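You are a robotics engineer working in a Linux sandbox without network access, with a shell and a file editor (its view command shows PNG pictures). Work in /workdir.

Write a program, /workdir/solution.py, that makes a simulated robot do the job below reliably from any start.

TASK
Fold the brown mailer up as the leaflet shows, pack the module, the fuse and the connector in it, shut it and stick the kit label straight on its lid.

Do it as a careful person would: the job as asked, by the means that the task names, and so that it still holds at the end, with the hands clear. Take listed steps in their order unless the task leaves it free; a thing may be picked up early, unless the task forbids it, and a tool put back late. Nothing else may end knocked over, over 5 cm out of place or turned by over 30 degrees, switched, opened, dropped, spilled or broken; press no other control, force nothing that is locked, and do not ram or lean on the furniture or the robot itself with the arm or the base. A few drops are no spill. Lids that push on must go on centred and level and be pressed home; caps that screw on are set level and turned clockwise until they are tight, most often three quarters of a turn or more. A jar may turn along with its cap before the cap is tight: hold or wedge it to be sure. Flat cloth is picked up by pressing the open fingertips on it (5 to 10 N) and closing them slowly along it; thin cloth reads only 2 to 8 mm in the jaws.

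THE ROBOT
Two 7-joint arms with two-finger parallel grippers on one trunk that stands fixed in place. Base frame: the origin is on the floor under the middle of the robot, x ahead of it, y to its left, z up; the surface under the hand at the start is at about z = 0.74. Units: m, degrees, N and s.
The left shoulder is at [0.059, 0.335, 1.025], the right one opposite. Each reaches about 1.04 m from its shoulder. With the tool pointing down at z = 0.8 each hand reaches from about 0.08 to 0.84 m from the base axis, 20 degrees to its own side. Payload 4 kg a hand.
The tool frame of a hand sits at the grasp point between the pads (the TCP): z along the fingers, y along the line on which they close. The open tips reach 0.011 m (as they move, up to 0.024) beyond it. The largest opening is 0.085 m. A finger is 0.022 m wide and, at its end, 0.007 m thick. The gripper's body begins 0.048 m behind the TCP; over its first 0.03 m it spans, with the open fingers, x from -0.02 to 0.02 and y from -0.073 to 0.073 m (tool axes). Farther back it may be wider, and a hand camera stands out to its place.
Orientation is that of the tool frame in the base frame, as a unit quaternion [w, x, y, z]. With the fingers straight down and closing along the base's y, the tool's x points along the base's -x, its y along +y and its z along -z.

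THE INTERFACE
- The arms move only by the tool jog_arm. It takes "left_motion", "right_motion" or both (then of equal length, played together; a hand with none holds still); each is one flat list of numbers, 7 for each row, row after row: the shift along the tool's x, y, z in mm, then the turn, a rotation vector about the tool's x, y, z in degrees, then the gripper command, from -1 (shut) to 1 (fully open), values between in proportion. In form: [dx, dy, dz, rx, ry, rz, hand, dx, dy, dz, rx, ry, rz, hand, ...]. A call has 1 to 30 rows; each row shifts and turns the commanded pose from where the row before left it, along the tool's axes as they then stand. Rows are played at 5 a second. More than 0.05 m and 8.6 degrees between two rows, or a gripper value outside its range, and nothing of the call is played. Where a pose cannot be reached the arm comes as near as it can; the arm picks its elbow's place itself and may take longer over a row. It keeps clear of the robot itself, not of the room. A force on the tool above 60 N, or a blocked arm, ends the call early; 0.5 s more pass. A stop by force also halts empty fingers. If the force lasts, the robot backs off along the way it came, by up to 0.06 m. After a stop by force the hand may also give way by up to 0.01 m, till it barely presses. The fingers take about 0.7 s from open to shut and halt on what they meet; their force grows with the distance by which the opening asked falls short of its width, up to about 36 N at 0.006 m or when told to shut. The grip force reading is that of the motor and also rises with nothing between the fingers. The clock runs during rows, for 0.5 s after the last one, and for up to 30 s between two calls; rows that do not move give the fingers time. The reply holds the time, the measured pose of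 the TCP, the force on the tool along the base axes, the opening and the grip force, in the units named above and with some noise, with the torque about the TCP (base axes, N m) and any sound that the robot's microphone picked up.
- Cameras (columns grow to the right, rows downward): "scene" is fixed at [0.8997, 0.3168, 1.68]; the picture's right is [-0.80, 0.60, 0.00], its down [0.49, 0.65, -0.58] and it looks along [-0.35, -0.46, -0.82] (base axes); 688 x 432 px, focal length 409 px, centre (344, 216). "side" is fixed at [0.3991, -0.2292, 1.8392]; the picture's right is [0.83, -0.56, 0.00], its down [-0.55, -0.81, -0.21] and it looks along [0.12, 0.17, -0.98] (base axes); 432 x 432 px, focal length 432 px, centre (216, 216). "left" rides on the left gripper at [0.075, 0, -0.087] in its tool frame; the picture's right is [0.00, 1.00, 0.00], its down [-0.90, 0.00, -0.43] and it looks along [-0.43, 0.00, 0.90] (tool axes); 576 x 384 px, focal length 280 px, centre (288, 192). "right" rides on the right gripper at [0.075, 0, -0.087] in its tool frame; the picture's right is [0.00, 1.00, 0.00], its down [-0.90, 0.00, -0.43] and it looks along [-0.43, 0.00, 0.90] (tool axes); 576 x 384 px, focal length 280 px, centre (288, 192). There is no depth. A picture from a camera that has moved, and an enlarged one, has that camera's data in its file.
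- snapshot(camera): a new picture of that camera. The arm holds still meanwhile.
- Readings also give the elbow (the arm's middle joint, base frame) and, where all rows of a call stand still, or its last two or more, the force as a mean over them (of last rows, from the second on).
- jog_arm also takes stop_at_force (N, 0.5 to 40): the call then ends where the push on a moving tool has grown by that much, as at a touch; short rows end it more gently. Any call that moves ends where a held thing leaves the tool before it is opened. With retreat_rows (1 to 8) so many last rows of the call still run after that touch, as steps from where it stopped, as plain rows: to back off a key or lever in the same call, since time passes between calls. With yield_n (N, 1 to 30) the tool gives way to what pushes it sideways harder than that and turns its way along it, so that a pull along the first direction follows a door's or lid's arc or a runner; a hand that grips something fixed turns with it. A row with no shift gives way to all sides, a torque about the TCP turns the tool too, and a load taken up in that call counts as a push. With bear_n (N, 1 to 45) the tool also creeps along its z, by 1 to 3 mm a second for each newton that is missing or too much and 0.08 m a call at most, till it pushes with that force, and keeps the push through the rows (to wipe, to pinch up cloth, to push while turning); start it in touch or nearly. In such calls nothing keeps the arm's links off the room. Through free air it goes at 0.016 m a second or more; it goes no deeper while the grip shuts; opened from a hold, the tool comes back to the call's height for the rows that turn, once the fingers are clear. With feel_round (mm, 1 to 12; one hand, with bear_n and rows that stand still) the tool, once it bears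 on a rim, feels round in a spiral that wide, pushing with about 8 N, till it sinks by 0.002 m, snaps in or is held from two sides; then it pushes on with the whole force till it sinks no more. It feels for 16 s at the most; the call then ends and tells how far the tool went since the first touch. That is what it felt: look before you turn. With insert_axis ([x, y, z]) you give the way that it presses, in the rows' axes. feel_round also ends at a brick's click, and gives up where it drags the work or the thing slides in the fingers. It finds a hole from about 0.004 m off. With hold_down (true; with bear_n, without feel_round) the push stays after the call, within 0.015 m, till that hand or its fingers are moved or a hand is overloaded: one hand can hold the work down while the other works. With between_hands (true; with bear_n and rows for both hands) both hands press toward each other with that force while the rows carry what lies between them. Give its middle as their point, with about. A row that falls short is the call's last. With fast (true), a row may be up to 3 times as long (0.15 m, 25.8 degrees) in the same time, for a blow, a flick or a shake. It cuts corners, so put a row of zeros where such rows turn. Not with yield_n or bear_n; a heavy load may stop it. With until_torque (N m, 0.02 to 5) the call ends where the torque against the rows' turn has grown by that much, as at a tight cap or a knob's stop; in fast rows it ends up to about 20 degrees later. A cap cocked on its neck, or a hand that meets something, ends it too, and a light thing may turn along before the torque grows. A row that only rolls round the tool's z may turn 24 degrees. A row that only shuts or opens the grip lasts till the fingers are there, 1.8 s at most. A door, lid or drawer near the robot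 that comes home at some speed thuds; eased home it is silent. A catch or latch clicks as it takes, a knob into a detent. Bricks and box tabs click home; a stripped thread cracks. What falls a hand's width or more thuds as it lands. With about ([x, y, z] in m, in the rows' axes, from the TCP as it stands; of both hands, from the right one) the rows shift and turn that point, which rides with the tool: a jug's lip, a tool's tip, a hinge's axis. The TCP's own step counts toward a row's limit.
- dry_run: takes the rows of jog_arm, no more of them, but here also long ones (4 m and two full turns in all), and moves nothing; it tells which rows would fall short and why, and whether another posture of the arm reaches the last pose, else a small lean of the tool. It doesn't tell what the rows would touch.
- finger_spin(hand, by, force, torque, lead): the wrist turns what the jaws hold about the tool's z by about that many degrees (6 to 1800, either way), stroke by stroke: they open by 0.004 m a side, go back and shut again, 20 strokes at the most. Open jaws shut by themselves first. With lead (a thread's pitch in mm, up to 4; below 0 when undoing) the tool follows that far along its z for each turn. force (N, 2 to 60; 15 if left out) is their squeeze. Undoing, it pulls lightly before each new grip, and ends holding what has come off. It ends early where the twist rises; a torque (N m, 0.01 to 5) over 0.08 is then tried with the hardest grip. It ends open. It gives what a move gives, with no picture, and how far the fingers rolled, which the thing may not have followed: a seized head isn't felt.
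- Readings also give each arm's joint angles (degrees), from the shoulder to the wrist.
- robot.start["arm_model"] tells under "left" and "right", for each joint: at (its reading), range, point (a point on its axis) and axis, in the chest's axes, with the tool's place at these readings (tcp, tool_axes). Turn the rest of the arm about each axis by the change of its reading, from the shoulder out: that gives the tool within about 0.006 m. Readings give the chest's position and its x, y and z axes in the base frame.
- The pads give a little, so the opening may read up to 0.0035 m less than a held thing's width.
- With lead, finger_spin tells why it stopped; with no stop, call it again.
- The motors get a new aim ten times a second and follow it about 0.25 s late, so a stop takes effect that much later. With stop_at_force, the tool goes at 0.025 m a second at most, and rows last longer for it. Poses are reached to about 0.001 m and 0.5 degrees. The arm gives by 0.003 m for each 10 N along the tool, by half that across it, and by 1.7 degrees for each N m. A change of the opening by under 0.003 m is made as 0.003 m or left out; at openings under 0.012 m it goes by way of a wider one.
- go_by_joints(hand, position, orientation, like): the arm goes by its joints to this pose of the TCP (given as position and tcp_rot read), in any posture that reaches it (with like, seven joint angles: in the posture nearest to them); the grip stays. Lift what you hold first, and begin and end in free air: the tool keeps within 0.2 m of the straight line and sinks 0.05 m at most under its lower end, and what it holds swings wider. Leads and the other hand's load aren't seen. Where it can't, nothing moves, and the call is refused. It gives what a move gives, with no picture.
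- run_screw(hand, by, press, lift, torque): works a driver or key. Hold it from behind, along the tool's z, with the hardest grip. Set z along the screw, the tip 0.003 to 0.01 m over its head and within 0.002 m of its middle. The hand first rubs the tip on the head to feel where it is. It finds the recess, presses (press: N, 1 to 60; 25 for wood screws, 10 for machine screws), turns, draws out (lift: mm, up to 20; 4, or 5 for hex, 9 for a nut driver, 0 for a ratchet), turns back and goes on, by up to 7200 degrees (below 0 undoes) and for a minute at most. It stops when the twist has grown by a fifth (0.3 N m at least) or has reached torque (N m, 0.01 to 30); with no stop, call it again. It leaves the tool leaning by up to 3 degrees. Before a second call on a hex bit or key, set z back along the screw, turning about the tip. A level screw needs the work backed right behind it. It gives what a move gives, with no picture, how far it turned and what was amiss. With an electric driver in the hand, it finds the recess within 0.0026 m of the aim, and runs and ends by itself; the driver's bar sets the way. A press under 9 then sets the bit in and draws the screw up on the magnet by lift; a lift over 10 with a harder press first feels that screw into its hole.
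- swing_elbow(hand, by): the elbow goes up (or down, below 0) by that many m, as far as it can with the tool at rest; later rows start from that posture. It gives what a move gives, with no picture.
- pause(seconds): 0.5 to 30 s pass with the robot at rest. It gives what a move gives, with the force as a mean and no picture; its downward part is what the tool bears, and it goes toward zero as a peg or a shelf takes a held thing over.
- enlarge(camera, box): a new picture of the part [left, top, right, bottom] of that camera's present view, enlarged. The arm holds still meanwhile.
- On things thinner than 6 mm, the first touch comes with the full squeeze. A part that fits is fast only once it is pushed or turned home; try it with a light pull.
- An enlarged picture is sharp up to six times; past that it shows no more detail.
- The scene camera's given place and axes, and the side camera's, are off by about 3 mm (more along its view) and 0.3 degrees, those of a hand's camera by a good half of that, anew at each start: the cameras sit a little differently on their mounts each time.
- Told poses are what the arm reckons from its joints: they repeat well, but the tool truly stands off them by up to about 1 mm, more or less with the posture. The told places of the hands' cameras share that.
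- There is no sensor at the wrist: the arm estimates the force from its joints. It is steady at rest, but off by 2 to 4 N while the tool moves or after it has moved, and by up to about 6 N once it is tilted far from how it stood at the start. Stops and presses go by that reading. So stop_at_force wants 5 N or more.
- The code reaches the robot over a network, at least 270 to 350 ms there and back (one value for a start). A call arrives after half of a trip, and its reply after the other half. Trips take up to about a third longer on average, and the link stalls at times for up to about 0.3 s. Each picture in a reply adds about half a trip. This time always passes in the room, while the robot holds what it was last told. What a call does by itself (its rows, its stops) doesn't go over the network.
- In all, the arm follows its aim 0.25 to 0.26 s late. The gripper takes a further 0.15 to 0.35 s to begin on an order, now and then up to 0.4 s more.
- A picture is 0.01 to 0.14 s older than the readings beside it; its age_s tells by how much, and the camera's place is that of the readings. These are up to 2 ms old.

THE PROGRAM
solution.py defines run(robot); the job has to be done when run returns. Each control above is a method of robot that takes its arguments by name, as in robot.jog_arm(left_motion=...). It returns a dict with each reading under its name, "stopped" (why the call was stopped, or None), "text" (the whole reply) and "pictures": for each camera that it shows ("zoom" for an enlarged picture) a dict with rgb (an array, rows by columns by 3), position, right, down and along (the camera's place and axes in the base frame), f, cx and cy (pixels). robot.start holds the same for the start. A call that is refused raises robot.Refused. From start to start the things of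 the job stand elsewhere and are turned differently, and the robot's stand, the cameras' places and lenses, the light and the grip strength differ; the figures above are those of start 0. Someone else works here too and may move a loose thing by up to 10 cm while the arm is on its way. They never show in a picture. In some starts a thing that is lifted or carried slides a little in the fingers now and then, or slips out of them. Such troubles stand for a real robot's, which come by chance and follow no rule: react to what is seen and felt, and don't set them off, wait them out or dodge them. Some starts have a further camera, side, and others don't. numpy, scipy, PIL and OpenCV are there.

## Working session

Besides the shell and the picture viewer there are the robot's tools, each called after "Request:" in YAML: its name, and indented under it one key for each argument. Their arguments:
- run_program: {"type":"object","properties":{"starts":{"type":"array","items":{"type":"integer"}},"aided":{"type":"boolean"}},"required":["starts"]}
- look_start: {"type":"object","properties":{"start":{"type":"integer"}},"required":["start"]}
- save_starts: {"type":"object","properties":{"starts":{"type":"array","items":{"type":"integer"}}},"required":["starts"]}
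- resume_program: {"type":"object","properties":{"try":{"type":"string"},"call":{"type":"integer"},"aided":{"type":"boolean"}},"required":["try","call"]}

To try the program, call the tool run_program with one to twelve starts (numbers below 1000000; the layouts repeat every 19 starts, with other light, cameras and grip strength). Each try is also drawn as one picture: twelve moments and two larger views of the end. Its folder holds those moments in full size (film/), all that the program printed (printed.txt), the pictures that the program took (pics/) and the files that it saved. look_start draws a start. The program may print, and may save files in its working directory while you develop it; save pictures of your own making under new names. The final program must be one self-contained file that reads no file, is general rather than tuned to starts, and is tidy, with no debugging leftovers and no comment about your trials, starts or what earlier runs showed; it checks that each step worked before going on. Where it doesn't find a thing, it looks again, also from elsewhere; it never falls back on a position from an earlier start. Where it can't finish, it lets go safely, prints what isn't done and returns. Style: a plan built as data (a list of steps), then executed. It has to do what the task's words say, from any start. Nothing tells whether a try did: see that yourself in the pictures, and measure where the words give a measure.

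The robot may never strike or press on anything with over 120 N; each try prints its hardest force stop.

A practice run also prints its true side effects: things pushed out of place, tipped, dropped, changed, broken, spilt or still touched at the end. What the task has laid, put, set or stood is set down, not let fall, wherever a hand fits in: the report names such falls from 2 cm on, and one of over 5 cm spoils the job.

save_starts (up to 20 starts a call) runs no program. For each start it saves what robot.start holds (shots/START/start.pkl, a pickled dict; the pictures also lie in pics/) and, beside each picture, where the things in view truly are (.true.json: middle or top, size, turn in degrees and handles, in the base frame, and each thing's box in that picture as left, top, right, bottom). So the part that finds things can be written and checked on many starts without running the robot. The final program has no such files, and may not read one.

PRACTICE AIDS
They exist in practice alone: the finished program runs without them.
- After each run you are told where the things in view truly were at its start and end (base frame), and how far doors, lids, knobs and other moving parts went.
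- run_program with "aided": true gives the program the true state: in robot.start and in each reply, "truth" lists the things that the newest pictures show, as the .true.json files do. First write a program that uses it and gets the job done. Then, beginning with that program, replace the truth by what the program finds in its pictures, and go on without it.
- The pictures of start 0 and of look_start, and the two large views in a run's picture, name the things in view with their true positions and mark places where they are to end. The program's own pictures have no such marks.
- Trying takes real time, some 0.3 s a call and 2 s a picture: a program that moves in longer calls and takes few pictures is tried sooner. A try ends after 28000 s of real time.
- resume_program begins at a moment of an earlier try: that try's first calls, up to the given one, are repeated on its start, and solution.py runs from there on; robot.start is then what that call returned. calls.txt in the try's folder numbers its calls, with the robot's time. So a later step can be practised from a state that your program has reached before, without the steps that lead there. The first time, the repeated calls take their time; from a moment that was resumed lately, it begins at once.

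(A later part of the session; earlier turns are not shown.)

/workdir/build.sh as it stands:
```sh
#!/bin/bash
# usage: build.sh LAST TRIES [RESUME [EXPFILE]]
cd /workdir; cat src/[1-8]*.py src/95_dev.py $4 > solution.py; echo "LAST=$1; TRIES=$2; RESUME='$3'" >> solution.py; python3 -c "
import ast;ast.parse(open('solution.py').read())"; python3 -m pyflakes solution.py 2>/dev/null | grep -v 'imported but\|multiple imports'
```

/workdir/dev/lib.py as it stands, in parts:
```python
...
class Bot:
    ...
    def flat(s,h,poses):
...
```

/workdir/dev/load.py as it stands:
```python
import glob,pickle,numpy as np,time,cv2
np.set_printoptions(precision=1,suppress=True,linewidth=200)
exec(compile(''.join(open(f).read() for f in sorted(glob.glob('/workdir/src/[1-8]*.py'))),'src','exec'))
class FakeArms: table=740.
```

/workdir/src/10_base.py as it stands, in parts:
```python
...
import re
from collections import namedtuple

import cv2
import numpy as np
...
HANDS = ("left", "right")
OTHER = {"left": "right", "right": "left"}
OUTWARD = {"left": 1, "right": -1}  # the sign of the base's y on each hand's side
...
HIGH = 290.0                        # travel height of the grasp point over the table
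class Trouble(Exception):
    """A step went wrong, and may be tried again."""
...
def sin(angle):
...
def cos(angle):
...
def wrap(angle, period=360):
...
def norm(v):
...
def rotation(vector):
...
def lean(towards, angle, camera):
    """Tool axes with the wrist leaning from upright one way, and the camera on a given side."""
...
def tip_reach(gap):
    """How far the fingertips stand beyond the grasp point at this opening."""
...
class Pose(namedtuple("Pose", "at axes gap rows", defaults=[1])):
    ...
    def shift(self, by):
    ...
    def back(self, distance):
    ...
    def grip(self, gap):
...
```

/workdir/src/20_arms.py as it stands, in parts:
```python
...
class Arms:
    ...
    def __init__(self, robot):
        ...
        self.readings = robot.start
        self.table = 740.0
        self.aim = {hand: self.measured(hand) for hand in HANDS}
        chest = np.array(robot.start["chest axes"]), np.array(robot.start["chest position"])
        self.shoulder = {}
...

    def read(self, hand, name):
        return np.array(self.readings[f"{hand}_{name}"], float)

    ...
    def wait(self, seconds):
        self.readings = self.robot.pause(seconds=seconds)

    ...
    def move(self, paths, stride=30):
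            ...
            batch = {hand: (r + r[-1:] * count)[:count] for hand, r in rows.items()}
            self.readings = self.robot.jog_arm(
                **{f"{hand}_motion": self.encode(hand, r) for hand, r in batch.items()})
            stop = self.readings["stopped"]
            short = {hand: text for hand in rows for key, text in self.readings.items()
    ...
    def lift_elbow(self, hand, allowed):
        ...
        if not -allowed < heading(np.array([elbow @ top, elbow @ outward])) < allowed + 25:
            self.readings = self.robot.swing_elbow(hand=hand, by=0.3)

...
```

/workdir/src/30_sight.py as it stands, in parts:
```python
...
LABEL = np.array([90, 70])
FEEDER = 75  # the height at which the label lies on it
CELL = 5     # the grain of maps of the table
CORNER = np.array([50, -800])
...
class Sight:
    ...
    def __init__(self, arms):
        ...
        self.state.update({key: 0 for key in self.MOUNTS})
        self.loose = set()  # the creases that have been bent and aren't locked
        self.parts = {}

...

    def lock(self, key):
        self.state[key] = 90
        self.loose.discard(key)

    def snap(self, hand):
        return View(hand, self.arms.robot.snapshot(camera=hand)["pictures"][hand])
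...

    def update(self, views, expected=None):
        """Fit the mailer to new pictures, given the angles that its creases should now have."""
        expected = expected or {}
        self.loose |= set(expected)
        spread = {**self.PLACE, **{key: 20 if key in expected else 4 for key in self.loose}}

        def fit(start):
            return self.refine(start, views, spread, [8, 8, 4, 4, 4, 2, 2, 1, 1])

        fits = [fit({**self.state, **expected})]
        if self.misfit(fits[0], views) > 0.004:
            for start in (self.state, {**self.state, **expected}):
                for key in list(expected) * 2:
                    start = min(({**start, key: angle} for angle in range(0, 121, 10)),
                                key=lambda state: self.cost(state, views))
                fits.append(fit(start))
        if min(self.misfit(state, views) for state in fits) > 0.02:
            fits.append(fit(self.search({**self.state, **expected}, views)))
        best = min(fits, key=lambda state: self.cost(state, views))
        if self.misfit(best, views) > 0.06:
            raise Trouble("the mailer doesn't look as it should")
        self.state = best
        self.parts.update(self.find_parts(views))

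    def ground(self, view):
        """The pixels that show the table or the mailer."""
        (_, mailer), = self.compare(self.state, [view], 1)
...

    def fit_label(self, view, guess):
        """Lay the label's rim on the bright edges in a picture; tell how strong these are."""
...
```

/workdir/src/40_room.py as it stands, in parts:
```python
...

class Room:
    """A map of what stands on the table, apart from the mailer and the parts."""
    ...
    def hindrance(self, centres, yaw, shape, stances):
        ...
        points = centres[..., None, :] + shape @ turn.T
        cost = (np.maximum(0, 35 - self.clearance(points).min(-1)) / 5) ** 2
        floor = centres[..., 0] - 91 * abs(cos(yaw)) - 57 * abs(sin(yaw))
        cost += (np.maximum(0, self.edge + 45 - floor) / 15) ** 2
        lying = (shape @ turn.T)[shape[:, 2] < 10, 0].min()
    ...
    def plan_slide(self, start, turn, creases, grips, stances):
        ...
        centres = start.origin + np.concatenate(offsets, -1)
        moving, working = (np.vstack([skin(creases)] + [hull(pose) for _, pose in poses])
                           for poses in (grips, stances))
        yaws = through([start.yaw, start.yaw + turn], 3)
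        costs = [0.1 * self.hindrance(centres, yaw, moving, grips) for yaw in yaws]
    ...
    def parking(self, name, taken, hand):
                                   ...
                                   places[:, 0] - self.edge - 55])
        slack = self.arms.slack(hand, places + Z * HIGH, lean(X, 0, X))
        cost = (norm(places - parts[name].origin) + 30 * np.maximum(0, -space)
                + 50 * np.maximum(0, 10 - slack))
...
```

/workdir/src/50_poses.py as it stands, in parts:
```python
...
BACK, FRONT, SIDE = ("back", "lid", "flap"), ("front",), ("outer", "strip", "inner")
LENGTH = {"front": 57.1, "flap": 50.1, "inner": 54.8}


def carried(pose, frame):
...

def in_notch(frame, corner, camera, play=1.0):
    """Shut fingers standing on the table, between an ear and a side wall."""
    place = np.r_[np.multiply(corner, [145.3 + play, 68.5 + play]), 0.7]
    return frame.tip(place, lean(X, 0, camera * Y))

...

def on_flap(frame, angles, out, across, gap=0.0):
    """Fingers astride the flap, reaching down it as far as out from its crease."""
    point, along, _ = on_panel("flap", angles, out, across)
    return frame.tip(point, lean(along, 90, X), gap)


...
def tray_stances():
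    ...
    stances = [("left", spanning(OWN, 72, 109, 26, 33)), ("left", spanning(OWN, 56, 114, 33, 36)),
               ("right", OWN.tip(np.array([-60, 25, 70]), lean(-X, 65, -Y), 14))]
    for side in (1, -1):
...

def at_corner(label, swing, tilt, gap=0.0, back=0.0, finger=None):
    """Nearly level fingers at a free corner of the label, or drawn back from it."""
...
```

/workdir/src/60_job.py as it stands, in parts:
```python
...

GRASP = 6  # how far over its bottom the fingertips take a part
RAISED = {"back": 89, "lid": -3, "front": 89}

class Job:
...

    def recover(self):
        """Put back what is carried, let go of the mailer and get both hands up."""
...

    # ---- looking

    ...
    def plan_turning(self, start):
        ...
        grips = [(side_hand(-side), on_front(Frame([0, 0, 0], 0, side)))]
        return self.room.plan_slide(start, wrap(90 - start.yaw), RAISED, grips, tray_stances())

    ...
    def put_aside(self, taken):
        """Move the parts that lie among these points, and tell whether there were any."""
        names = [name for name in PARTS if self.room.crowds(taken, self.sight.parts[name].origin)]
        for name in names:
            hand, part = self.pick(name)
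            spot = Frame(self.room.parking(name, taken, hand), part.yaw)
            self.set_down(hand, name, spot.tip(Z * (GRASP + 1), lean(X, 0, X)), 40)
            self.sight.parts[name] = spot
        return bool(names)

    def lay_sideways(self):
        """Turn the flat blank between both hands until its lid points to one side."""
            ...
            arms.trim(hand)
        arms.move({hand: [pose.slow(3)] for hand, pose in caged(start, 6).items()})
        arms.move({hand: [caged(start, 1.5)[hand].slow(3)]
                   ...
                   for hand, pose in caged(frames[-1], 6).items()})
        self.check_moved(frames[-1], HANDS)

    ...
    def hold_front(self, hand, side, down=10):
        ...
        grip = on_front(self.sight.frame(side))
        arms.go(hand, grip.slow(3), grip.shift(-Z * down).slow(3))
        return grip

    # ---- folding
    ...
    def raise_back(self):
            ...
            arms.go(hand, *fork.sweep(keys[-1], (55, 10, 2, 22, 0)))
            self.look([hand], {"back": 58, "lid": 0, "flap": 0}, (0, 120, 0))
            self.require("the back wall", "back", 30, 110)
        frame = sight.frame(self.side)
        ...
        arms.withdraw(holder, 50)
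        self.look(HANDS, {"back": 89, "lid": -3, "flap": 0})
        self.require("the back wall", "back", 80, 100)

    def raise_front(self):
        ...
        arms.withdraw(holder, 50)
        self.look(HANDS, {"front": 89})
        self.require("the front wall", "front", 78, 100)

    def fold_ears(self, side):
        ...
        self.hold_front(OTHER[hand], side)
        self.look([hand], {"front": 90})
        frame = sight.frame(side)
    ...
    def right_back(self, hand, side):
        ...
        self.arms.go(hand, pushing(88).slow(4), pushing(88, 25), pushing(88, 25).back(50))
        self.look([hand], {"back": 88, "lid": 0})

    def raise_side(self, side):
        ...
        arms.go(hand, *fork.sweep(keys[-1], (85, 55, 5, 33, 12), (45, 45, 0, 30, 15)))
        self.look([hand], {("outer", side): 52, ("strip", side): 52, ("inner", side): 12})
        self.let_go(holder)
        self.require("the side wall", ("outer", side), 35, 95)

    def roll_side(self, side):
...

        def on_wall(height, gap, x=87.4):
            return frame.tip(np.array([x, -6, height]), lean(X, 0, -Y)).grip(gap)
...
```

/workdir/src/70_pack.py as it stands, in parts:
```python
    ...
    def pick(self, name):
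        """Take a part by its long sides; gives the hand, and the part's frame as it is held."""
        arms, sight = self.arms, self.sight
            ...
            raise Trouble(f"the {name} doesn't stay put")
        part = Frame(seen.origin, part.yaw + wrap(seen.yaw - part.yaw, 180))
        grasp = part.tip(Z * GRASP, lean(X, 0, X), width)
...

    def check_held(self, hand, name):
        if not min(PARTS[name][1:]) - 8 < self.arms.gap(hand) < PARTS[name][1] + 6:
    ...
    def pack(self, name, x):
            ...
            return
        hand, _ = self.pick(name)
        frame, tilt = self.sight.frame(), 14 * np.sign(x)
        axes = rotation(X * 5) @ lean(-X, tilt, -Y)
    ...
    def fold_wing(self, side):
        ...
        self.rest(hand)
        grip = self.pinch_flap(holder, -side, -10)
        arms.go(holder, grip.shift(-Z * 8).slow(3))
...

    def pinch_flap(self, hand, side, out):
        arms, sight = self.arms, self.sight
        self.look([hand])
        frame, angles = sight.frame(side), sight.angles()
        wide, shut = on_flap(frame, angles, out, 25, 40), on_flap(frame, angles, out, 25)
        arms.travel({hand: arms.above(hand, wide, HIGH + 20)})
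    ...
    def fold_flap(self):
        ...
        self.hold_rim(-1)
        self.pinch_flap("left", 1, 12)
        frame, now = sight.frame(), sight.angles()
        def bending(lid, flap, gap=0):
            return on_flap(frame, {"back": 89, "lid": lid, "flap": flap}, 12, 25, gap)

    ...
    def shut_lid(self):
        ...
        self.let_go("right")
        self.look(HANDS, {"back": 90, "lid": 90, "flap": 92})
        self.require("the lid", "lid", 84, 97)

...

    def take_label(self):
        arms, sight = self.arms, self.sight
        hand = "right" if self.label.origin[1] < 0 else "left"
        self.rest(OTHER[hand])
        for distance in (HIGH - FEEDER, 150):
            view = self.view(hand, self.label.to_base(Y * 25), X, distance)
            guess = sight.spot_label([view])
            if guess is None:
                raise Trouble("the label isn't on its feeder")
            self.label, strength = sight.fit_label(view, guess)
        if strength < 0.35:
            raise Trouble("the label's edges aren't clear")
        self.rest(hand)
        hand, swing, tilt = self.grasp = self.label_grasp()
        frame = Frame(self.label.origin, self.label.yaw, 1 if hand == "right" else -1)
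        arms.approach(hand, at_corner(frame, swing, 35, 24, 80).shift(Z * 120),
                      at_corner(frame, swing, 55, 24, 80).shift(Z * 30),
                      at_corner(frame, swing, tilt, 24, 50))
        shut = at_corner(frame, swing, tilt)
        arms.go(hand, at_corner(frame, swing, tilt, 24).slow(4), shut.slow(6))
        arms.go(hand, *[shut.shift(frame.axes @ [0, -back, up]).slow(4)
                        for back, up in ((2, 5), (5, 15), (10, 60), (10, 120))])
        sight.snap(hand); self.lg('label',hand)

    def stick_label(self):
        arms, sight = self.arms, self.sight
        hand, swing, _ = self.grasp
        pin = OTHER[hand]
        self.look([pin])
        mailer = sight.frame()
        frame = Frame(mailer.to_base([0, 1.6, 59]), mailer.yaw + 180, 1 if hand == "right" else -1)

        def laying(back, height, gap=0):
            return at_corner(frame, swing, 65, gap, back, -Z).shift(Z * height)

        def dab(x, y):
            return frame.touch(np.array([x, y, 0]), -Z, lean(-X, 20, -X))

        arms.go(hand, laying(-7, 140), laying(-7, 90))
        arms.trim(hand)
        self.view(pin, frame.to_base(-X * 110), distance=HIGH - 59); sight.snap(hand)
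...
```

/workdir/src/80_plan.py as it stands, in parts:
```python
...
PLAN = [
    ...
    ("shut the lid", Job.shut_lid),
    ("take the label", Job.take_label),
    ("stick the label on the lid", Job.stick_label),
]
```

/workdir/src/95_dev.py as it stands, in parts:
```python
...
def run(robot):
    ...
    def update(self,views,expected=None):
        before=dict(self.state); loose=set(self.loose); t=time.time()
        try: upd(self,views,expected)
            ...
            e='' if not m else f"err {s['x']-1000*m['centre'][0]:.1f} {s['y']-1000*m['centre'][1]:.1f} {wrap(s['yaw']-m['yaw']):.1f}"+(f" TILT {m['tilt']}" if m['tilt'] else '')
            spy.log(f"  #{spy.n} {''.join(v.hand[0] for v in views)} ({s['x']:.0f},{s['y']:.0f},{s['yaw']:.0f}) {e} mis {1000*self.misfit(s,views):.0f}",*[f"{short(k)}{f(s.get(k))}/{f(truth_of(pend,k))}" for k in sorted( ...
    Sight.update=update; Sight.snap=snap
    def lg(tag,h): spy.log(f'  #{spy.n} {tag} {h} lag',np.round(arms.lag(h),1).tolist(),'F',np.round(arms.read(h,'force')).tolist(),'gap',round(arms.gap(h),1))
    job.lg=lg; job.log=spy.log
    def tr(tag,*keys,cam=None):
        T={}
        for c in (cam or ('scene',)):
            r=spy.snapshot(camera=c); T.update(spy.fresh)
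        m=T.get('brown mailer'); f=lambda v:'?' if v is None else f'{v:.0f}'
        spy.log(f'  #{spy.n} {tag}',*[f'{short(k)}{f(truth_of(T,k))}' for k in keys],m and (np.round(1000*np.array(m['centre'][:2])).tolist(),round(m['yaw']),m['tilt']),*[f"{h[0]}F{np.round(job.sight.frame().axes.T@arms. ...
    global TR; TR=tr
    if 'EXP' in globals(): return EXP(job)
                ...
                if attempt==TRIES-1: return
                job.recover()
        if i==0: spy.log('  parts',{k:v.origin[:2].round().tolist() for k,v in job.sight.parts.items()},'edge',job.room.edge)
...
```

```bash
cd /workdir; cp -r src src_075; python3 - <<'E'
import re
def sub(f,a,b,n=1):
    s=open(f).read(); assert s.count(a)>=1,(f,a); assert n==0 or s.count(a)==n,(f,a,s.count(a)); open(f,'w').write(s.replace(a,b))
f='src/30_sight.py'
sub(f,"        self.loose = set()  # the creases that have been bent and aren't locked\n","        self.loose = []  # the creases that keep drifting, and are fitted at each look\n")
sub(f,'''    def lock(self, key):
        self.state[key] = 90
        self.loose.discard(key)

''','')
s=open(f).read()
a=s.index('    def update(self, views'); b=s.index('    def ground(self, view):')
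s=s[:a]+'''    def update(self, views, expected=None):
        """Fit the mailer to new pictures, with the creases that are to be checked at any angle."""
        expected = expected or {}
        spread = {**self.PLACE, **dict.fromkeys(self.loose, 4), **dict.fromkeys(expected, 20)}

        def fit(start):
            return self.refine(start, views, spread, [8, 8, 4, 4, 4, 2, 2, 1, 1])

        def clearly_better(old, new):
            return new if self.cost(new, views) < 0.7 * self.cost(old, views) else old

        best = fit({**self.state, **expected})
        if expected and self.misfit(best, views) > 0.004:
            for start in (self.state, {**self.state, **expected}):
                for key in list(expected) * 2:
                    start = min(({**start, key: angle} for angle in range(-30, 121, 10)),
                                key=lambda state: self.cost(state, views))
                best = clearly_better(best, fit(start))
        if self.misfit(best, views) > 0.02:
            best = clearly_better(best, fit(self.search({**self.state, **expected}, views)))
        if self.misfit(best, views) > 0.06:
            raise Trouble("the mailer doesn't look as it should")
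        self.state = best
        self.parts.update(self.find_parts(views))

'''+s[b:]
open(f,'w').write(s)

f='src/60_job.py'
sub(f,'RAISED = {"back": 89, "lid": -3, "front": 89}','''BACK_UP = {"back": 88, "lid": -3, "flap": 0, ("back ear", 1): -20, ("back ear", -1): -20}
FRONT_UP = {"front": 90, ("front ear", 1): -25, ("front ear", -1): -25}''')
sub(f,'wrap(90 - start.yaw), RAISED, grips, tray_stances())','wrap(90 - start.yaw), {**BACK_UP, **FRONT_UP}, grips,\n                                    tray_stances())')
sub(f,'''            self.look([hand], {"back": 58, "lid": 0, "flap": 0}, (0, 120, 0))
''','''            self.look([hand], {"back": 58}, (0, 120, 0))
''')
sub(f,'''        self.look(HANDS, {"back": 89, "lid": -3, "flap": 0})
''','''        sight.state.update(BACK_UP)
        sight.loose = ["back"]
        self.look(HANDS, {"back": 88})
''')
sub(f,'''        self.look(HANDS, {"front": 89})
''','''        sight.state.update(FRONT_UP)
        self.look(HANDS, {"front": 90})
''')
sub(f,'self.look([hand], {"front": 90})','self.look([hand])',3)
sub(f,'''        arms.go(hand, grip.slow(3), grip.shift(-Z * down).slow(3))
''','''        arms.go(hand, grip.slow(3), grip.shift(-Z * down).slow(3))
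        self.sight.state["front"] = 90
''')
sub(f,'self.look([hand], {"back": 88, "lid": 0})','self.look([hand], {"back": 89})')
sub(f,'''        self.look([hand], {("outer", side): 52, ("strip", side): 52, ("inner", side): 12})
        self.let_go(holder)
        self.require("the side wall", ("outer", side), 35, 95)
''','''        sight.state["strip", side] = 51
        self.look([hand], {("outer", side): 52, ("inner", side): 12})
        self.let_go(holder)
        self.require("the side wall", ("outer", side), 35, 95)
        self.require("the inner wall", ("inner", side), -15, 60)
''')
E
grep -n "heard" -r src | head; sed -n 1,40p tmp/v7.py
```

```text
src/95_dev.py:18:                if r.get('heard'): s.log(f'  #{s.n} heard',r['heard'])
exec(open('dev/load.py').read())
class Rb: start=pickle.load(open('shots/0/start.pkl','rb'))
import sys; ims=[]
for s in map(int,sys.argv[1:]):
    pics,T=pickle.load(open(f'data/s{s}.pkl','rb'))
    J=Job(Rb); S=J.sight; v=[View(c,p) for c,t,p in pics if t in 'ABC' and c in HANDS]
    S.state=S.search(S.state,v[:4]); S.update(v); J.label=S.spot_label(v); R=J.room=Room(J.arms,S,v,J.label)
    t=time.time(); P={sd:J.plan_laying(sd) for sd in(1,-1)}; J.side=sd=min(P,key=lambda k:P[k][0]); c,F,tk=P[sd]; c2,F2,tk2=J.plan_turning(F[-1]); tk=np.vstack([tk,tk2])
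    sl=lambda f,st:round(min(J.arms.slack(h,*carried(p,f)[:2]) for h,p in st))
    im=np.dstack([np.where(R.distance[0]>0,255,60+8*(R.distance>0).sum(0))]*3).astype(np.uint8); im[R.points[...,0]<R.edge]//=2; im=cv2.resize(im,None,fx=2,fy=2,interpolation=0)
    px=lambda p:np.int32((np.asarray(p)[...,:2]-CORNER)/2.5)[...,::-1]
    for p in tk[tk[:,2]<772]: cv2.circle(im,tuple(map(int,px(p))),0,(200,200,150))
    for f,cr,col in((F[0],{},(0,0,0)),(F[-1],{},(0,0,255)),(F2[-1],RAISED,(255,0,0))):
        for pc in pieces(cr): cv2.polylines(im,[px(f.to_base(pc[::2]))],1,col)
    pk=[]
    for n,f in list(S.parts.items()):
        cv2.circle(im,tuple(map(int,px(f.origin))),15,(0,160,0))
        if R.crowds(tk,f.origin):
            try: q=R.parking(n,tk,'left'); S.parts[n]=Frame(q,0); cv2.arrowedLine(im,tuple(map(int,px(f.origin))),tuple(map(int,px(q))),(0,160,0)); pk.append(n[0])
            except Trouble as e: pk.append('FAIL')
    print(s,'edge',R.edge,'side',sd,np.array([P[1][0],P[-1][0],c2]),F[-1].origin[:2],sl(F[-1],wall_stances(sd)),F2[-1].origin[:2],sl(F2[-1],tray_stances()),'clear',R.clearance(tk).min().round(),pk,round(time.time()-t))
    im=im[::-1,::-1][30:,60:-60].copy(); cv2.putText(im,str(s),(5,25),0,1,(0,0,255),2); ims.append(im)
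while len(ims)%4: ims.append(ims[0]*0)
cv2.imwrite('tmp/a.png',np.vstack([np.hstack(ims[i:i+4]) for i in range(0,len(ims),4)]))
```

```bash
cd /workdir; for s in 1 2 3 4 7; do echo "--- $s"; grep -n 'TROUBLE\|^== end\|^== 2\|parts' runs/075_start$s/log.txt | cut -c1-170; done; grep -h "heard" runs/075_start*/log.txt | sed 's/.*heard//' | sort | uniq -c
```

```text
--- 1
1:== 0 find the mailer, the parts and the label #0 t=0 [20, 28, 142] [22, -28, 141]
3:  parts {'fuse': [469.0, 428.0], 'module': [278.0, 291.0], 'connector': [382.0, 254.0]} edge 200.0
5:== 2 lay the blank sideways #30 t=83 [22, 36, 141] [9, -34, 145]
9:  #43 TROUBLE the mailer didn't follow the hands ['lay_sideways', 'check_moved']
13:  #57 TROUBLE the mailer didn't follow the hands ['lay_sideways', 'check_moved']
87:  #347 TROUBLE the left hand can't reach its pose ['pack', 'pick', 'go', 'move']
124:  #464 TROUBLE the left hand can't reach its pose ['fold_flap', 'go', 'move']
--- 2
1:== 0 find the mailer, the parts and the label #0 t=0 [21, 30, 142] [27, -24, 138]
7:  parts {'fuse': [732.0, 82.0], 'module': [653.0, 97.0], 'connector': [540.0, 90.0]} edge 350.0
13:== 2 lay the blank sideways #57 t=136 [36, 28, 132] [9, -33, 144]
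19:  #72 TROUBLE the mailer didn't follow the hands ['lay_sideways', 'check_moved']
25:  #88 TROUBLE the mailer didn't follow the hands ['lay_sideways', 'check_moved']
29:  #102 TROUBLE the mailer didn't follow the hands ['lay_sideways', 'check_moved']
--- 3
1:== 0 find the mailer, the parts and the label #0 t=0 [22, 42, 140] [24, -39, 140]
3:  parts {'module': [512.0, 221.0], 'connector': [670.0, 162.0], 'fuse': [581.0, 361.0]} edge 400.0
5:== 2 lay the blank sideways #41 t=104 [42, 35, 124] [8, -35, 145]
9:  #55 TROUBLE the mailer didn't follow the hands ['lay_sideways', 'check_moved']
13:  #69 TROUBLE the mailer didn't follow the hands ['lay_sideways', 'check_moved']
105:  #455 TROUBLE the left hand can't reach its pose ['fold_flap', 'go', 'move']
--- 4
1:== 0 find the mailer, the parts and the label #0 t=0 [31, 32, 136] [17, -24, 142]
5:  parts {'module': [609.0, 401.0], 'connector': [362.0, 368.0], 'fuse': [456.0, 341.0]} edge 300.0
7:== 2 lay the blank sideways #42 t=106 [41, 32, 126] [9, -34, 145]
11:  #56 TROUBLE the mailer didn't follow the hands ['lay_sideways', 'check_moved']
15:  #70 TROUBLE the mailer didn't follow the hands ['lay_sideways', 'check_moved']
42:  #205 TROUBLE the fingers missed the front wall ['fold_ears', 'hold_front']
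44:  #214 TROUBLE the fingers missed the front wall ['fold_ears', 'hold_front']
46:  #223 TROUBLE the fingers missed the front wall ['fold_ears', 'hold_front']
--- 7
1:== 0 find the mailer, the parts and the label #0 t=0 [16, 33, 143] [16, -26, 143]
5:  parts {'module': [407.0, 503.0], 'fuse': [311.0, 344.0], 'connector': [618.0, 290.0]} edge 200.0
7:== 2 lay the blank sideways #31 t=81 [20, 50, 138] [9, -34, 144]
13:  #45 TROUBLE the mailer didn't follow the hands ['lay_sideways', 'check_moved']
40:  #73 TROUBLE the left hand can't reach its pose ['lay_sideways', 'put_aside', 'set_down', 'go', 'move']
71:  #107 TROUBLE the left hand can't reach its pose ['lay_sideways', 'put_aside', 'set_down', 'go', 'move']
     10  click, click
      1  thud
```

```bash
cd /workdir; python3 - <<'E'
def sub(f,a,b,n=1):
    s=open(f).read(); assert s.count(a)>=1,(f,a); assert n==0 or s.count(a)==n,(f,a,s.count(a)); open(f,'w').write(s.replace(a,b))
f='src/50_poses.py'
sub(f,'''def on_flap(frame, angles, out, across, gap=0.0):
    """Fingers astride the flap, reaching down it as far as out from its crease."""
    point, along, _ = on_panel("flap", angles, out, across)
    return frame.tip(point, lean(along, 90, X), gap)
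''','''def on_flap(frame, angles, out, slant, gap=0.0):
    """Fingers astride the flap, reaching down it at a slant as far as out from its crease."""
    point, along, _ = on_panel("flap", angles, out, 25 - slant / 2)
    return frame.tip(point, lean(along * cos(slant) + X * sin(slant), 90, X), gap)
''')
sub(f,'''def in_notch(frame, corner, camera, play=1.0):
    """Shut fingers standing on the table, between an ear and a side wall."""
    place = np.r_[np.multiply(corner, [145.3 + play, 68.5 + play]), 0.7]
''','''def in_notch(frame, corner, camera, play=1.0):
    """Shut fingers bearing on the table, between an ear and a side wall."""
    place = np.r_[np.multiply(corner, [145.3 + play, 68.5 + play]), -3]
''')
f='src/40_room.py'
sub(f,'cost = (np.maximum(0, 35 - self.clearance(points).min(-1)) / 5) ** 2','cost = (np.maximum(0, 28 - self.clearance(points).min(-1)) / 4) ** 2')
sub(f,'self.edge + 45 - floor) / 15) ** 2','self.edge + 45 - floor) / 10) ** 2')
E
cat > tmp/fl.py <<'E'
exec(open('dev/load.py').read())
class Rb: start=pickle.load(open('shots/0/start.pkl','rb'))
A=Arms(Rb)
for x in (400,450,500,550,600):
  for y in (-60,0,60):
    fr=Frame([x,y,740],90)
    print(x,y,[[round(float(A.slack('left',*on_flap(fr,{'back':89,'lid':l,'flap':f},14,s).back(b)[:2]))) for l,f,b in((-3,0,61),(-15,72,0),(-5,44,60))] for s in (0,25,40,50)], [round(float(A.slack(h,*carried(p,fr)[:2]))) for h,p in tray_stances()])
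E
python3 tmp/fl.py
```

```text
400 -60 [[48, 10, 9], [32, 40, 40], [20, 51, 50], [13, 42, 40]] [28, 38, 17, 20, 37, 35, 27, 43, 38]
400 0 [[48, 12, 12], [27, 38, 38], [16, 47, 47], [10, 39, 38]] [33, 42, 15, 22, 41, 35, 23, 41, 36]
400 60 [[40, 14, 14], [23, 36, 36], [15, 45, 46], [10, 37, 38]] [36, 46, 15, 26, 43, 37, 20, 37, 35]
450 -60 [[46, -2, -2], [39, 31, 32], [27, 51, 51], [20, 52, 50]] [17, 30, 26, 29, 33, 45, 36, 41, 48]
450 0 [[50, 3, 4], [34, 30, 31], [24, 48, 48], [18, 49, 49]] [24, 35, 24, 31, 38, 45, 32, 38, 46]
450 60 [[46, 5, 7], [30, 28, 29], [22, 44, 43], [18, 48, 48]] [28, 39, 24, 35, 41, 48, 29, 33, 45]
500 -60 [[44, -23, -19], [46, 21, 23], [35, 42, 43], [29, 55, 56]] [-12, 20, 35, 39, 28, 56, 45, 37, 59]
500 0 [[48, -11, -11], [41, 21, 23], [32, 39, 40], [27, 52, 52]] [11, 27, 34, 41, 34, 56, 41, 33, 57]
500 60 [[50, -6, -4], [37, 19, 21], [30, 36, 36], [27, 47, 46]] [18, 32, 34, 45, 37, 58, 39, 28, 56]
550 -60 [[41, -24, -19], [54, 8, 11], [43, 32, 35], [38, 47, 48]] [-12, -12, 45, 49, 21, 65, 55, 32, 62]
550 0 [[45, -27, -22], [49, 9, 13], [40, 30, 32], [36, 43, 44]] [-12, 13, 44, 51, 28, 65, 52, 28, 64]
550 60 [[48, -29, -23], [46, 9, 12], [39, 27, 28], [36, 39, 39]] [-12, 22, 44, 55, 32, 62, 50, 21, 65]
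600 -60 [[36, -25, -19], [63, -12, -12], [52, 20, 23], [47, 37, 39]] [-12, -12, 56, 61, -12, 51, 63, 26, 48]
600 0 [[41, -27, -21], [58, -14, -12], [50, 19, 22], [46, 34, 36]] [-12, -12, 55, 63, 20, 51, 63, 19, 50]
600 60 [[44, -30, -23], [55, -8, -4], [48, 16, 19], [45, 30, 31]] [-12, -12, 55, 63, 26, 48, 61, -12, 51]
```

```bash
cd /workdir; python3 - <<'E'
def sub(f,a,b,n=1):
    s=open(f).read(); assert s.count(a)>=1,(f,a); assert n==0 or s.count(a)==n,(f,a,s.count(a)); open(f,'w').write(s.replace(a,b))
def between(f,a,b,new):
    s=open(f).read(); i=s.index(a); j=s.index(b,i) if b else len(s); open(f,'w').write(s[:i]+new+s[j:])
f='src/10_base.py'
sub(f,"from collections import namedtuple\n","from collections import namedtuple\nfrom contextlib import suppress\n")
f='src/20_arms.py'
sub(f,"        self.table = 740.0\n","        self.table = 740.0\n        self.clicks = 0\n")
sub(f,'''    def read(self, hand, name):''','''    def call(self, control, **arguments):
        try:
            self.readings = getattr(self.robot, control)(**arguments)
        except self.robot.Refused as refusal:
            raise Trouble(str(refusal)) from refusal
        self.clicks += str(self.readings.get("heard")).count("click")

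    def read(self, hand, name):''')
sub(f,'self.readings = self.robot.pause(seconds=seconds)','self.call("pause", seconds=seconds)')
sub(f,'''            self.readings = self.robot.jog_arm(
                **{f"{hand}_motion": self.encode(hand, r) for hand, r in batch.items()})
''','''            self.call("jog_arm", **{f"{hand}_motion": self.encode(hand, r) for hand, r in batch.items()})
''')
sub(f,'self.readings = self.robot.swing_elbow(hand=hand, by=0.3)','self.call("swing_elbow", hand=hand, by=0.3)')

f='src/30_sight.py'
sub(f,'''FEEDER = 75  # the height at which the label lies on it
''','''GRIP = np.array([22, -24, 0])  # where the fingertips take it
FEEDER = 75  # the height at which the label lies on it
''')
between(f,'    def fit_label(self, view, guess):',None,'''    def fit_label(self, view, origin, axes, free):
        """Lay the label's rim on the bright edges in a picture, starting from a guess.

        The guess is the place of its GRIP and its axes. Gives how it lies off the guess
        (x, y, yaw and, with five values free, its two tilts) and how strong the edges are.
        """
        corners = np.array([(1, 1), (-1, 1), (-1, -1), (1, -1), (1, 1)]) * LABEL / 2
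        rim = np.array([np.c_[np.linspace(a, b, 44)[2:-2], np.zeros(40)]
                        for a, b in zip(corners, corners[1:])]) - GRIP
        outward = np.array([Y, -X, -Y, X])[:, None]

        def edges(change, band):
            x, y, yaw, roll, pitch = np.r_[change, 0, 0][:5]
            turn = rotation(np.array([roll, pitch, 0])) @ rotation(Z * yaw)
            inner, outer = (view.sample(view.light, origin + ((rim + k * outward) @ turn.T
                                                              + [x, y, 0]) @ axes.T, self.state, 1)
                            for k in (-band, band))
            return -np.mean(np.clip(inner - outer, -0.3, 0.7))

        change = np.zeros(free)
        for band in (8, 5, 2.5, 1.2):
            simplex = change + band * np.r_[[np.zeros(free)], np.eye(free)]
            change = minimize(edges, change, (band,), "Nelder-Mead",
                              options={"initial_simplex": simplex, "xatol": 0.05}).x
        return change, -edges(change, 2)

''')
E
cat > tmp/lab.py <<'E'
exec(open('dev/load.py').read())
import json
from PIL import Image
def pic(f):
    d=json.load(open(f[:-4]+'.json')); d['rgb']=np.array(Image.open(f).convert('RGB')); return d
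ims=[]
for s in (0,5,6):
    fs=sorted(glob.glob(f'runs/075_start{s}/pics/*.png'))[-7:]
    st=pickle.load(open(f'runs/075_start{s}/state21.pkl','rb'))
    S=Sight(FakeArms); S.state=st['state']
    r=pic(fs[3]); A=np.c_[r['right'],r['down'],r['along']]
    Cam=np.c_[[0,1,0],[-0.9027,0,-0.4303],[-0.4303,0,0.9027]]
    T=A@Cam.T; at=1000*np.array(r['position'])-T@[75,0,-87]
    tip=at+T[:,2]*tip_reach(0)
    hand,swing,_=st['more']['grasp']
    way=rotation(Z*swing)@X; flat=lean(way,90,np.cross(Z,way))
    axes=T@flat.T
    v=View('left',pic(fs[2]))
    ch,stg=S.fit_label(v,tip,axes,5); print(s,swing,ch,stg)
    im=pic(fs[2])['rgb'][...,::-1].copy()
    for c,col in((np.zeros(5),(255,0,0)),(ch,(0,0,255))):
        co=np.c_[np.array([(1,1),(-1,1),(-1,-1),(1,-1)])*LABEL/2,np.zeros(4)]-GRIP
        t=rotation(np.array([c[3],c[4],0]))@rotation(Z*c[2])
        cv2.polylines(im,[np.int32(16*v.project(tip+(co@t.T+[c[0],c[1],0])@axes.T,S.state))],1,col,1,16,4)
    ims.append(cv2.resize(im[50:250,300:520],None,fx=2.5,fy=2.5))
    v=View('left',pic(fs[-1])); m=S.frame(); fr=Frame(m.to_base([0,1.6,59]),m.yaw+180)
    print('   on lid',S.fit_label(v,fr.to_base(GRIP),fr.axes,3))
cv2.imwrite('tmp/a.png',np.hstack(ims))
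E
python3 tmp/lab.py
```

```text
0 0 [ 0.3  2.2 -1.5 -3.9 14.5] 0.57126874
   on lid (array([-1.2, -0.2, -1.3]), np.float32(0.6999999))
5 0 [ 0.4  1.7 -1.4 -4.5 14.3] 0.5706646
   on lid (array([-0.3,  0.9, -1.1]), np.float32(0.6999999))
6 -15 [ 1.8  2.3  0.3 -1.2 14.7] 0.5768333
   on lid (array([1.7, 2.2, 0.1]), np.float32(0.6999999))
```

View /workdir/tmp/a.png

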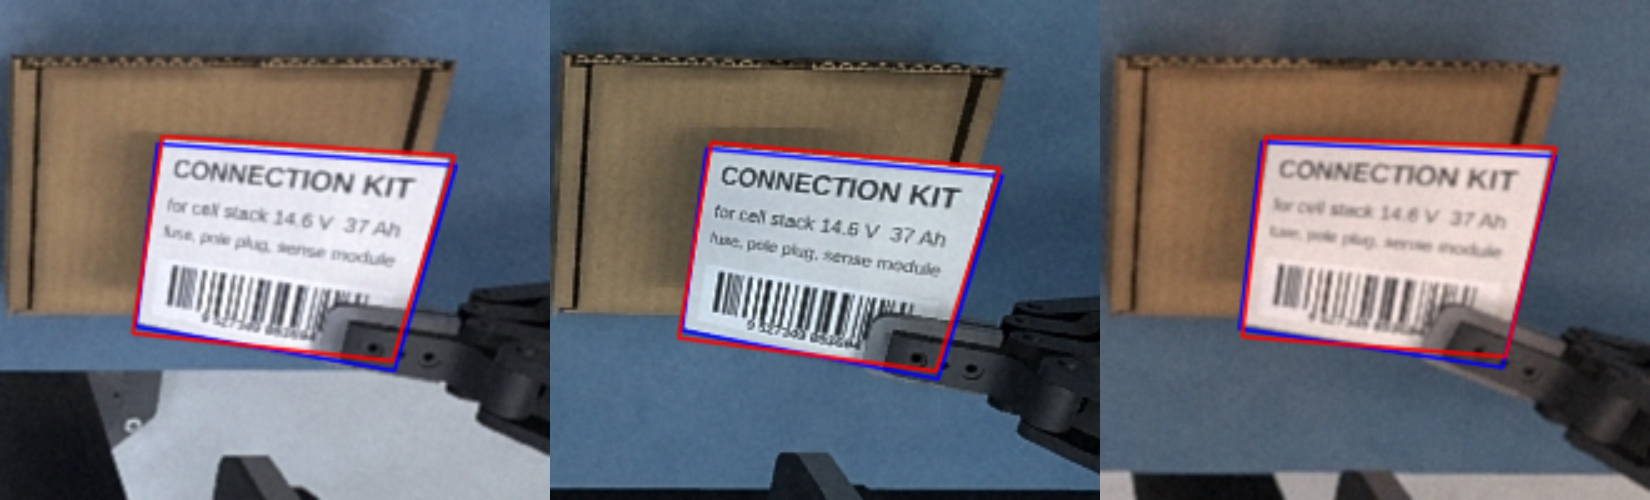

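```bash
cd /workdir; python3 - <<'E'
def sub(f,a,b,n=1):
    s=open(f).read(); assert s.count(a)>=1,(f,a); assert n==0 or s.count(a)==n,(f,a,s.count(a)); open(f,'w').write(s.replace(a,b))
def between(f,a,b,new):
    s=open(f).read(); i=s.index(a); j=s.index(b,i) if b else len(s); open(f,'w').write(s[:i]+new+s[j:])
f='src/30_sight.py'
between(f,'    def fit_label(self, view, origin, axes, free):',None,'''    def fit_label(self, view, guess, free=3):
        """Lay the label's rim on the bright edges in a picture.

        Gives how it lies off the guess at its GRIP: x, y, yaw and, if five are free, two tilts.
        """
        corners = np.array([(1, 1), (-1, 1), (-1, -1), (1, -1), (1, 1)]) * LABEL / 2
        rim = np.array([np.c_[np.linspace(a, b, 44)[2:-2], np.zeros(40)]
                        for a, b in zip(corners, corners[1:])]) - GRIP
        outward = np.array([Y, -X, -Y, X])[:, None]

        def edges(change, band):
            x, y, yaw, roll, pitch = np.r_[change, 0, 0][:5]
            turn = rotation(np.array([roll, pitch, 0])) @ rotation(Z * yaw)
            inner, outer = (view.sample(view.light, guess.to_base(points), self.state, 1)
                            for points in [GRIP + [x, y, 0] + (rim + k * outward) @ turn.T
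                                           for k in (-band, band)])
            return -np.mean(np.clip(inner - outer, -0.3, 0.7))

        change = np.zeros(free)
        for band in (12, 8, 5, 2.5, 1.2):
            simplex = change + band * np.r_[[np.zeros(free)], np.eye(free)]
            change = minimize(edges, change, (band,), "Nelder-Mead",
                              options={"initial_simplex": simplex, "xatol": 0.05}).x
        if edges(change, 2) > -0.35:
            raise Trouble("the label isn't where it should be")
        return change[:3]

''')

f='src/40_room.py'
sub(f,'''class Room:''','''def taken_up(creases, stances):
    """Points all over the mailer and the hands in these stances, in the mailer's frame."""
    return np.vstack([skin(creases)] + [hull(pose) for _, pose in stances])


class Room:''')
sub(f,'''        moving, working = (np.vstack([skin(creases)] + [hull(pose) for _, pose in poses])
                           for poses in (grips, stances))
''','''        moving, working = taken_up(creases, grips), taken_up(creases, stances)
''')
sub(f,'''        slack = self.arms.slack(hand, places + Z * HIGH, lean(X, 0, X))
''','''        slack = np.minimum(*(self.arms.slack(hand, places + Z * z, lean(X, 0, X)) for z in (30, HIGH)))
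''')

f='src/50_poses.py'
sub(f,'''LENGTH = {"front": 57.1, "flap": 50.1, "inner": 54.8}
''','''LENGTH = {"front": 57.1, "flap": 50.1, "inner": 54.8}
GRASP = 6  # how far over its bottom the fingertips take a part
''')
sub(f,'''               ("right", OWN.tip(np.array([-60, 25, 70]), lean(-X, 65, -Y), 14))]''','''               ("left", on_flap(OWN, {"back": 89, "lid": -15, "flap": 72}, 14, 35)),
               ("right", OWN.tip(np.array([-60, 25, 70]), lean(-X, 65, -Y), 14))]''')
between(f,'def at_corner(',None,'''def on_part(part, tilt, gap=0.0):
    """Fingers round a part's long sides, leaning along it."""
    return part.tip(Z * (GRASP + 11 * abs(sin(tilt))), lean(X, tilt, X), gap)


def at_corner(label, swing, tilt, gap=0.0, back=0.0, finger=None):
    """Nearly level fingers at a free corner of the label, or drawn back from it."""
    way = rotation(Z * swing) @ X
    axes = lean(way, tilt, np.cross(Z, way))
    return label.tip(GRIP + way * back, axes, gap, finger)


def nudged(label, x, y, yaw):
    """The label's frame, shifted and turned at its GRIP."""
    grip = label.to_base(GRIP + [x, y, 0])
    return Frame(grip, label.yaw + label.side * yaw, label.side).shifted(-GRIP)

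''')

f='src/60_job.py'
sub(f,"GRASP = 6  # how far over its bottom the fingertips take a part\n","")
between(f,'    def recover(self):','    # ---- looking','''    def recover(self, for_good):
        """Put back what is carried, let go of the mailer and get both hands up."""
        arms = self.arms
        keeps = None if for_good or self.grasp is None else self.grasp[0]
        for hand in sorted(HANDS, key=lambda hand: 1.2 < arms.gap(hand) < 7):
            if hand == keeps:
                with suppress(Trouble):
                    arms.go(hand, arms.aim[hand].shift(Z * 60))
                continue
            if hand in self.way_back:
                with suppress(Trouble):
                    self.put_back(hand, *self.way_back.pop(hand))
            if arms.aim[hand].at[2] < arms.table + HIGH - 30:
                with suppress(Trouble):
                    arms.withdraw(hand, 50, max(30, arms.aim[hand].gap))
            with suppress(Trouble):
                self.rest(hand)

    def put_back(self, hand, over, *path):
        if norm(over.at[:2] - self.arms.aim[hand].at[:2]) > 30:
            self.arms.travel({hand: self.arms.above(hand, over).grip(over.gap)})
        self.arms.go(hand, over, *path)

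''')
sub(f,'''        for name in names:
            hand, part = self.pick(name)
            spot = Frame(self.room.parking(name, taken, hand), part.yaw)
            self.set_down(hand, name, spot.tip(Z * (GRASP + 1), lean(X, 0, X)), 40)
            self.sight.parts[name] = spot
        return bool(names)
''','''        for name in names:
            self.park(name, taken, *self.pick(name))

    def park(self, name, taken, hand, tilt):
        spot = Frame(self.room.parking(name, taken, hand), self.sight.parts[name].yaw)
        self.set_down(hand, name, on_part(spot, tilt).shift(Z), 40)
        self.sight.parts[name] = spot
''')
sub(f,'''"""Move the parts that lie among these points, and tell whether there were any."""''','''"""Move the parts that lie among these points."""''')
between(f,'        arms.move({hand: [pose.slow(3)] for hand, pose in caged(start, 6).items()})','        self.check_moved(frames[-1], HANDS)','''        arms.move({hand: [caged(start, 6)[hand].slow(3), caged(start, 2.5)[hand].slow(3)]
                   + [caged(frame, 2.5)[hand].slow(2) for frame in frames[1:]] for hand in HANDS})
        arms.move({hand: [pose.shift(Z * 3).slow(3), pose.shift(Z * 40)]
                   for hand, pose in caged(frames[-1], 6).items()})
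''')
sub(f,'''        self.look([hand])
        self.right_back(hand, side)
        frame = sight.frame(side)
''','''        self.look([hand], {key: sight.state[key] for key in (("outer", side), ("inner", side))})
        self.right_back(hand, side)
        frame, clicks = sight.frame(side), arms.clicks
''')
between(f,'        def on_wall(height, gap, x=87.4):',None,'''        def on_wall(height, gap, x=87.4, y=-6):
            return frame.tip(np.array([x, y, height]), lean(X, 0, -Y)).grip(gap)

        arms.go(hand, on_wall(13, 6).slow(6), on_wall(6, 6).slow(4))
        for _ in range(4):
            arms.go(hand, on_wall(7, 26).slow(4), *[on_wall(z, 0) for z in (7, 8, 9, 10, 11, 12, 12)])
            if arms.gap(hand) < 11:
                break
        else:
            raise Trouble("the inner wall doesn't close up to the outer one")
        arms.go(hand, on_wall(0, 0).slow(6), on_wall(8, 0).slow(2), on_wall(8, 30).slow(5),
                on_wall(90, 30), on_wall(90, 0).slow(5))
        for y in (-6, -30, 22):
            arms.go(hand, *[on_wall(z, 0, 85.5, y).slow(rows) for z, rows in ((66, 1), (48, 8), (66, 3))])
            if arms.clicks >= clicks + 2:
                break
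        sight.state.update({(name, side): 90 for name in SIDE + ("front ear", "back ear")})
        self.look([hand], {("outer", side): 90, ("inner", side): 90})
        self.let_go(OTHER[hand])
        self.require("the side wall", ("outer", side), 82, 98)
        sight.state.update({"back": 89, ("outer", side): 90, ("inner", side): 90})
        sight.loose = ["lid"]
''')

f='src/70_pack.py'
sub(f,'''gives the hand, and the part's frame as it is held."""''','''gives the hand, and how far it had to lean."""''')
between(f,'        part = Frame(seen.origin, part.yaw + wrap(seen.yaw - part.yaw, 180))','    def check_held','''        part = sight.parts[name] = Frame(seen.origin, part.yaw + wrap(seen.yaw - part.yaw, 180))
        tilt = max(sorted(range(-35, 36, 5), key=abs),
                   key=lambda tilt: min(4, arms.slack(hand, *on_part(part, tilt)[:2])))
        shut, loose = (on_part(part, tilt, width).grip(gap) for gap in (0, width + 18))
        arms.go(hand, loose.shift(Z * 40).slow(4))
        arms.trim(hand)
        arms.go(hand, loose.slow(4), shut.slow(6))
        self.way_back[hand] = [shut.shift(Z * 110), shut.shift(Z * 15), shut.shift(Z).slow(3),
                               loose.slow(5)]
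        arms.go(hand, shut.shift(Z * 15).slow(3), shut.shift(Z * 35).slow(2))
        self.check_held(hand, name)
        return hand, tilt

''')
sub(f,'''        hand, _ = self.pick(name)
''','''        hand, tilt = self.pick(name)
        while tilt:  # only an upright hand fits into the tray
            taken = self.sight.frame().to_base(taken_up(self.sight.state, tray_stances()))
            self.park(name, taken, hand, tilt)
            hand, tilt = self.pick(name)
''')
sub(f,'grip = self.pinch_flap(holder, -side, -10)','grip = self.pinch_flap(holder, -side, -10, 0)')
sub(f,'def pinch_flap(self, hand, side, out):','def pinch_flap(self, hand, side, out, slant):')
sub(f,'wide, shut = on_flap(frame, angles, out, 25, 40), on_flap(frame, angles, out, 25)','wide, shut = (on_flap(frame, angles, out, slant, gap) for gap in (40, 0))')
sub(f,'self.pinch_flap("left", 1, 12)','self.pinch_flap("left", 1, 14, 35)')
sub(f,'"flap": flap}, 12, 25, gap)','"flap": flap}, 14, 35, gap)')
sub(f,'''        self.look(HANDS, {"back": 90, "lid": 90, "flap": 92})
''','''        sight.state["flap"] = 90
        self.look(HANDS, {"lid": 90})
''')
between(f,'    def take_label(self):',None,'''    def take_label(self):
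        """Pinch the label at a corner that stands out from the feeder, and peel it off."""
        arms, sight = self.arms, self.sight
        hand = "right" if self.label.origin[1] < 0 else "left"
        self.rest(OTHER[hand])
        for distance in (HIGH - FEEDER, 150):
            view = self.view(hand, self.label.to_base(Y * 25), X, distance)
            guess = sight.spot_label([view]) or self.label
            self.label = nudged(guess, *sight.fit_label(view, guess))
        self.rest(hand)
        hand, swing, tilt = self.label_grasp()
        frame = Frame(self.label.origin, self.label.yaw, -OUTWARD[hand])
        shut, loose = at_corner(frame, swing, tilt), at_corner(frame, swing, tilt, 24)
        arms.approach(hand, at_corner(frame, swing, 35, 24, 80).shift(Z * 120),
                      at_corner(frame, swing, 55, 24, 80).shift(Z * 30),
                      at_corner(frame, swing, tilt, 24, 50))
        arms.go(hand, loose.slow(4), shut.slow(6))
        self.way_back[hand] = [shut.shift(Z * 120), shut.slow(8), loose.slow(5)]
        arms.go(hand, *[shut.shift(frame.axes @ [0, -back, up]).slow(4)
                        for back, up in ((2, 5), (5, 15), (10, 60), (10, 120))])
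        self.grasp = hand, swing

    def label_place(self, side):
        mailer = self.sight.frame()
        return Frame(mailer.to_base([0, 1.6, 59]), mailer.yaw + 180, side)

    def lay_label(self):
        """Bring the label over the lid, see how it hangs, pin it down and slide the fingers out."""
        arms, sight = self.arms, self.sight
        if self.grasp is None:
            self.take_label()
        hand, swing = self.grasp
        pin = OTHER[hand]
        self.look([pin])
        place = frame = self.label_place(-OUTWARD[hand])

        def laying(back, height, gap=0):
            return at_corner(frame, swing, 65, gap, back, -Z).shift(Z * height)

        arms.go(hand, laying(0, 140), laying(0, 90))
        arms.trim(hand)
        view = self.view(pin, place.to_base(-X * 110), distance=HIGH - 59)
        sight.update([view])
        if norm(self.label_place(1).origin - place.origin) > 3:
            raise Trouble("the mailer has been moved")
        try:
            frame = nudged(place, *-sight.fit_label(view, place.shifted(Z * 90), 5))
        except Trouble:
            self.grasp = None
            raise
        arms.approach(pin, dabbing(place, -22, 0).shift(Z * 110))
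        arms.go(hand, laying(-8, 40).slow(4), laying(-4, 25).slow(3), laying(-1, 11).slow(3))
        arms.go(pin, dabbing(place, -22, 0).shift(Z * 15), dabbing(place, -22, 0).shift(-Z * 6).slow(4))
        self.way_back.clear()
        arms.go(hand, laying(-1, 11, 14).slow(5), laying(13, 11, 14).slow(4), laying(38, 11, 14).slow(4),
                laying(80, 60, 14))
        self.grasp = None
        arms.withdraw(pin, 50)
        self.rest(*HANDS)

    def press_label(self):
        """Press the label down all over, and see that it lies straight."""
        place = self.label_place(1)
        self.arms.approach("left", dabbing(place, -36, 22).shift(Z * 30))
        self.arms.go("left", *[dabbing(place, x, y).shift(Z * z).slow(2) for x in (-36, -12, 12, 36)
                               for y in (22, 0, -22) for z in (8, -5, -5, 8)])
        view = self.view("left", place.origin, distance=190)
        self.rest("left")
        self.sight.update([view])
        x, y, yaw = self.sight.fit_label(view, self.label_place(1))
        if max(abs(x), abs(y)) > 15 or abs(yaw) > 5:
            raise Trouble("the label isn't straight on the lid")

''')
f='src/50_poses.py'
sub(f,'''def nudged(''','''def dabbing(label, x, y):
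    """Shut fingertips on the label."""
    return label.touch(np.array([x, y, 0]), -Z, lean(-X, 20, -X))


def nudged(''')
f='src/80_plan.py'
sub(f,'''    ("take the label", Job.take_label),
    ("stick the label on the lid", Job.stick_label),
]
''','''    ("lay the label on the lid", Job.lay_label),
    ("press the label down", Job.press_label),
]
''')
open('src/90_run.py','w').write('''TRIES = 4


def carry_out(job, text, step, *arguments):
    """Try a step a few times, getting the hands clear after each failure."""
    for attempt in range(1, TRIES + 1):
        try:
            step(job, *arguments)
            return True
        except Trouble as trouble:
            print(f"Trying to {text}: {trouble}.")
            job.recover(for_good=attempt == TRIES)
    return False


def run(robot):
    job = Job(robot)
    for done, step in enumerate(PLAN):
        if not carry_out(job, *step):
            print("Not done: " + "; ".join(text for text, *_ in PLAN[done:]) + ".")
            return
    print("The mailer is folded, packed, shut and labelled.")
''')
f='src/95_dev.py'
sub(f,"job.recover()","job.recover(False)")
sub(f,"loose=set(self.loose)","loose=list(self.loose)")
sub(f,"for k in sorted(self.loose,key=str)])","for k in sorted({*self.loose,*(expected or {})},key=str)])")
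sub(f,"    Sight.update=update; Sight.snap=snap\n","""    Sight.update=update; Sight.snap=snap
    fl0=Sight.fit_label
    def fl(self,*a):
        c=fl0(self,*a); spy.log(f'  #{spy.n} label fit',np.round(c,1).tolist()); return c
    Sight.fit_label=fl
    pk0=Job.pick
    def pk(self,name):
        r=pk0(self,name); spy.log(f'  #{spy.n} picked',name,r,self.sight.parts[name].origin[:2].round().tolist(),round(self.arms.gap(r[0]),1)); return r
    Job.pick=pk
""")
E
sed -i 's/RAISED/{**BACK_UP,**FRONT_UP}/' tmp/v7.py; ./build.sh 2 1; python3 tmp/v7.py $(seq 0 18)
```

```text
Traceback (most recent call last):
  File "/workdir/tmp/v7.py", line 5, in <module>
    pics,T=pickle.load(open(f'data/s{s}.pkl','rb'))
                       ~~~~^^^^^^^^^^^^^^^^^^^^^^^
FileNotFoundError: [Errno 2] No such file or directory: 'data/s0.pkl'
```

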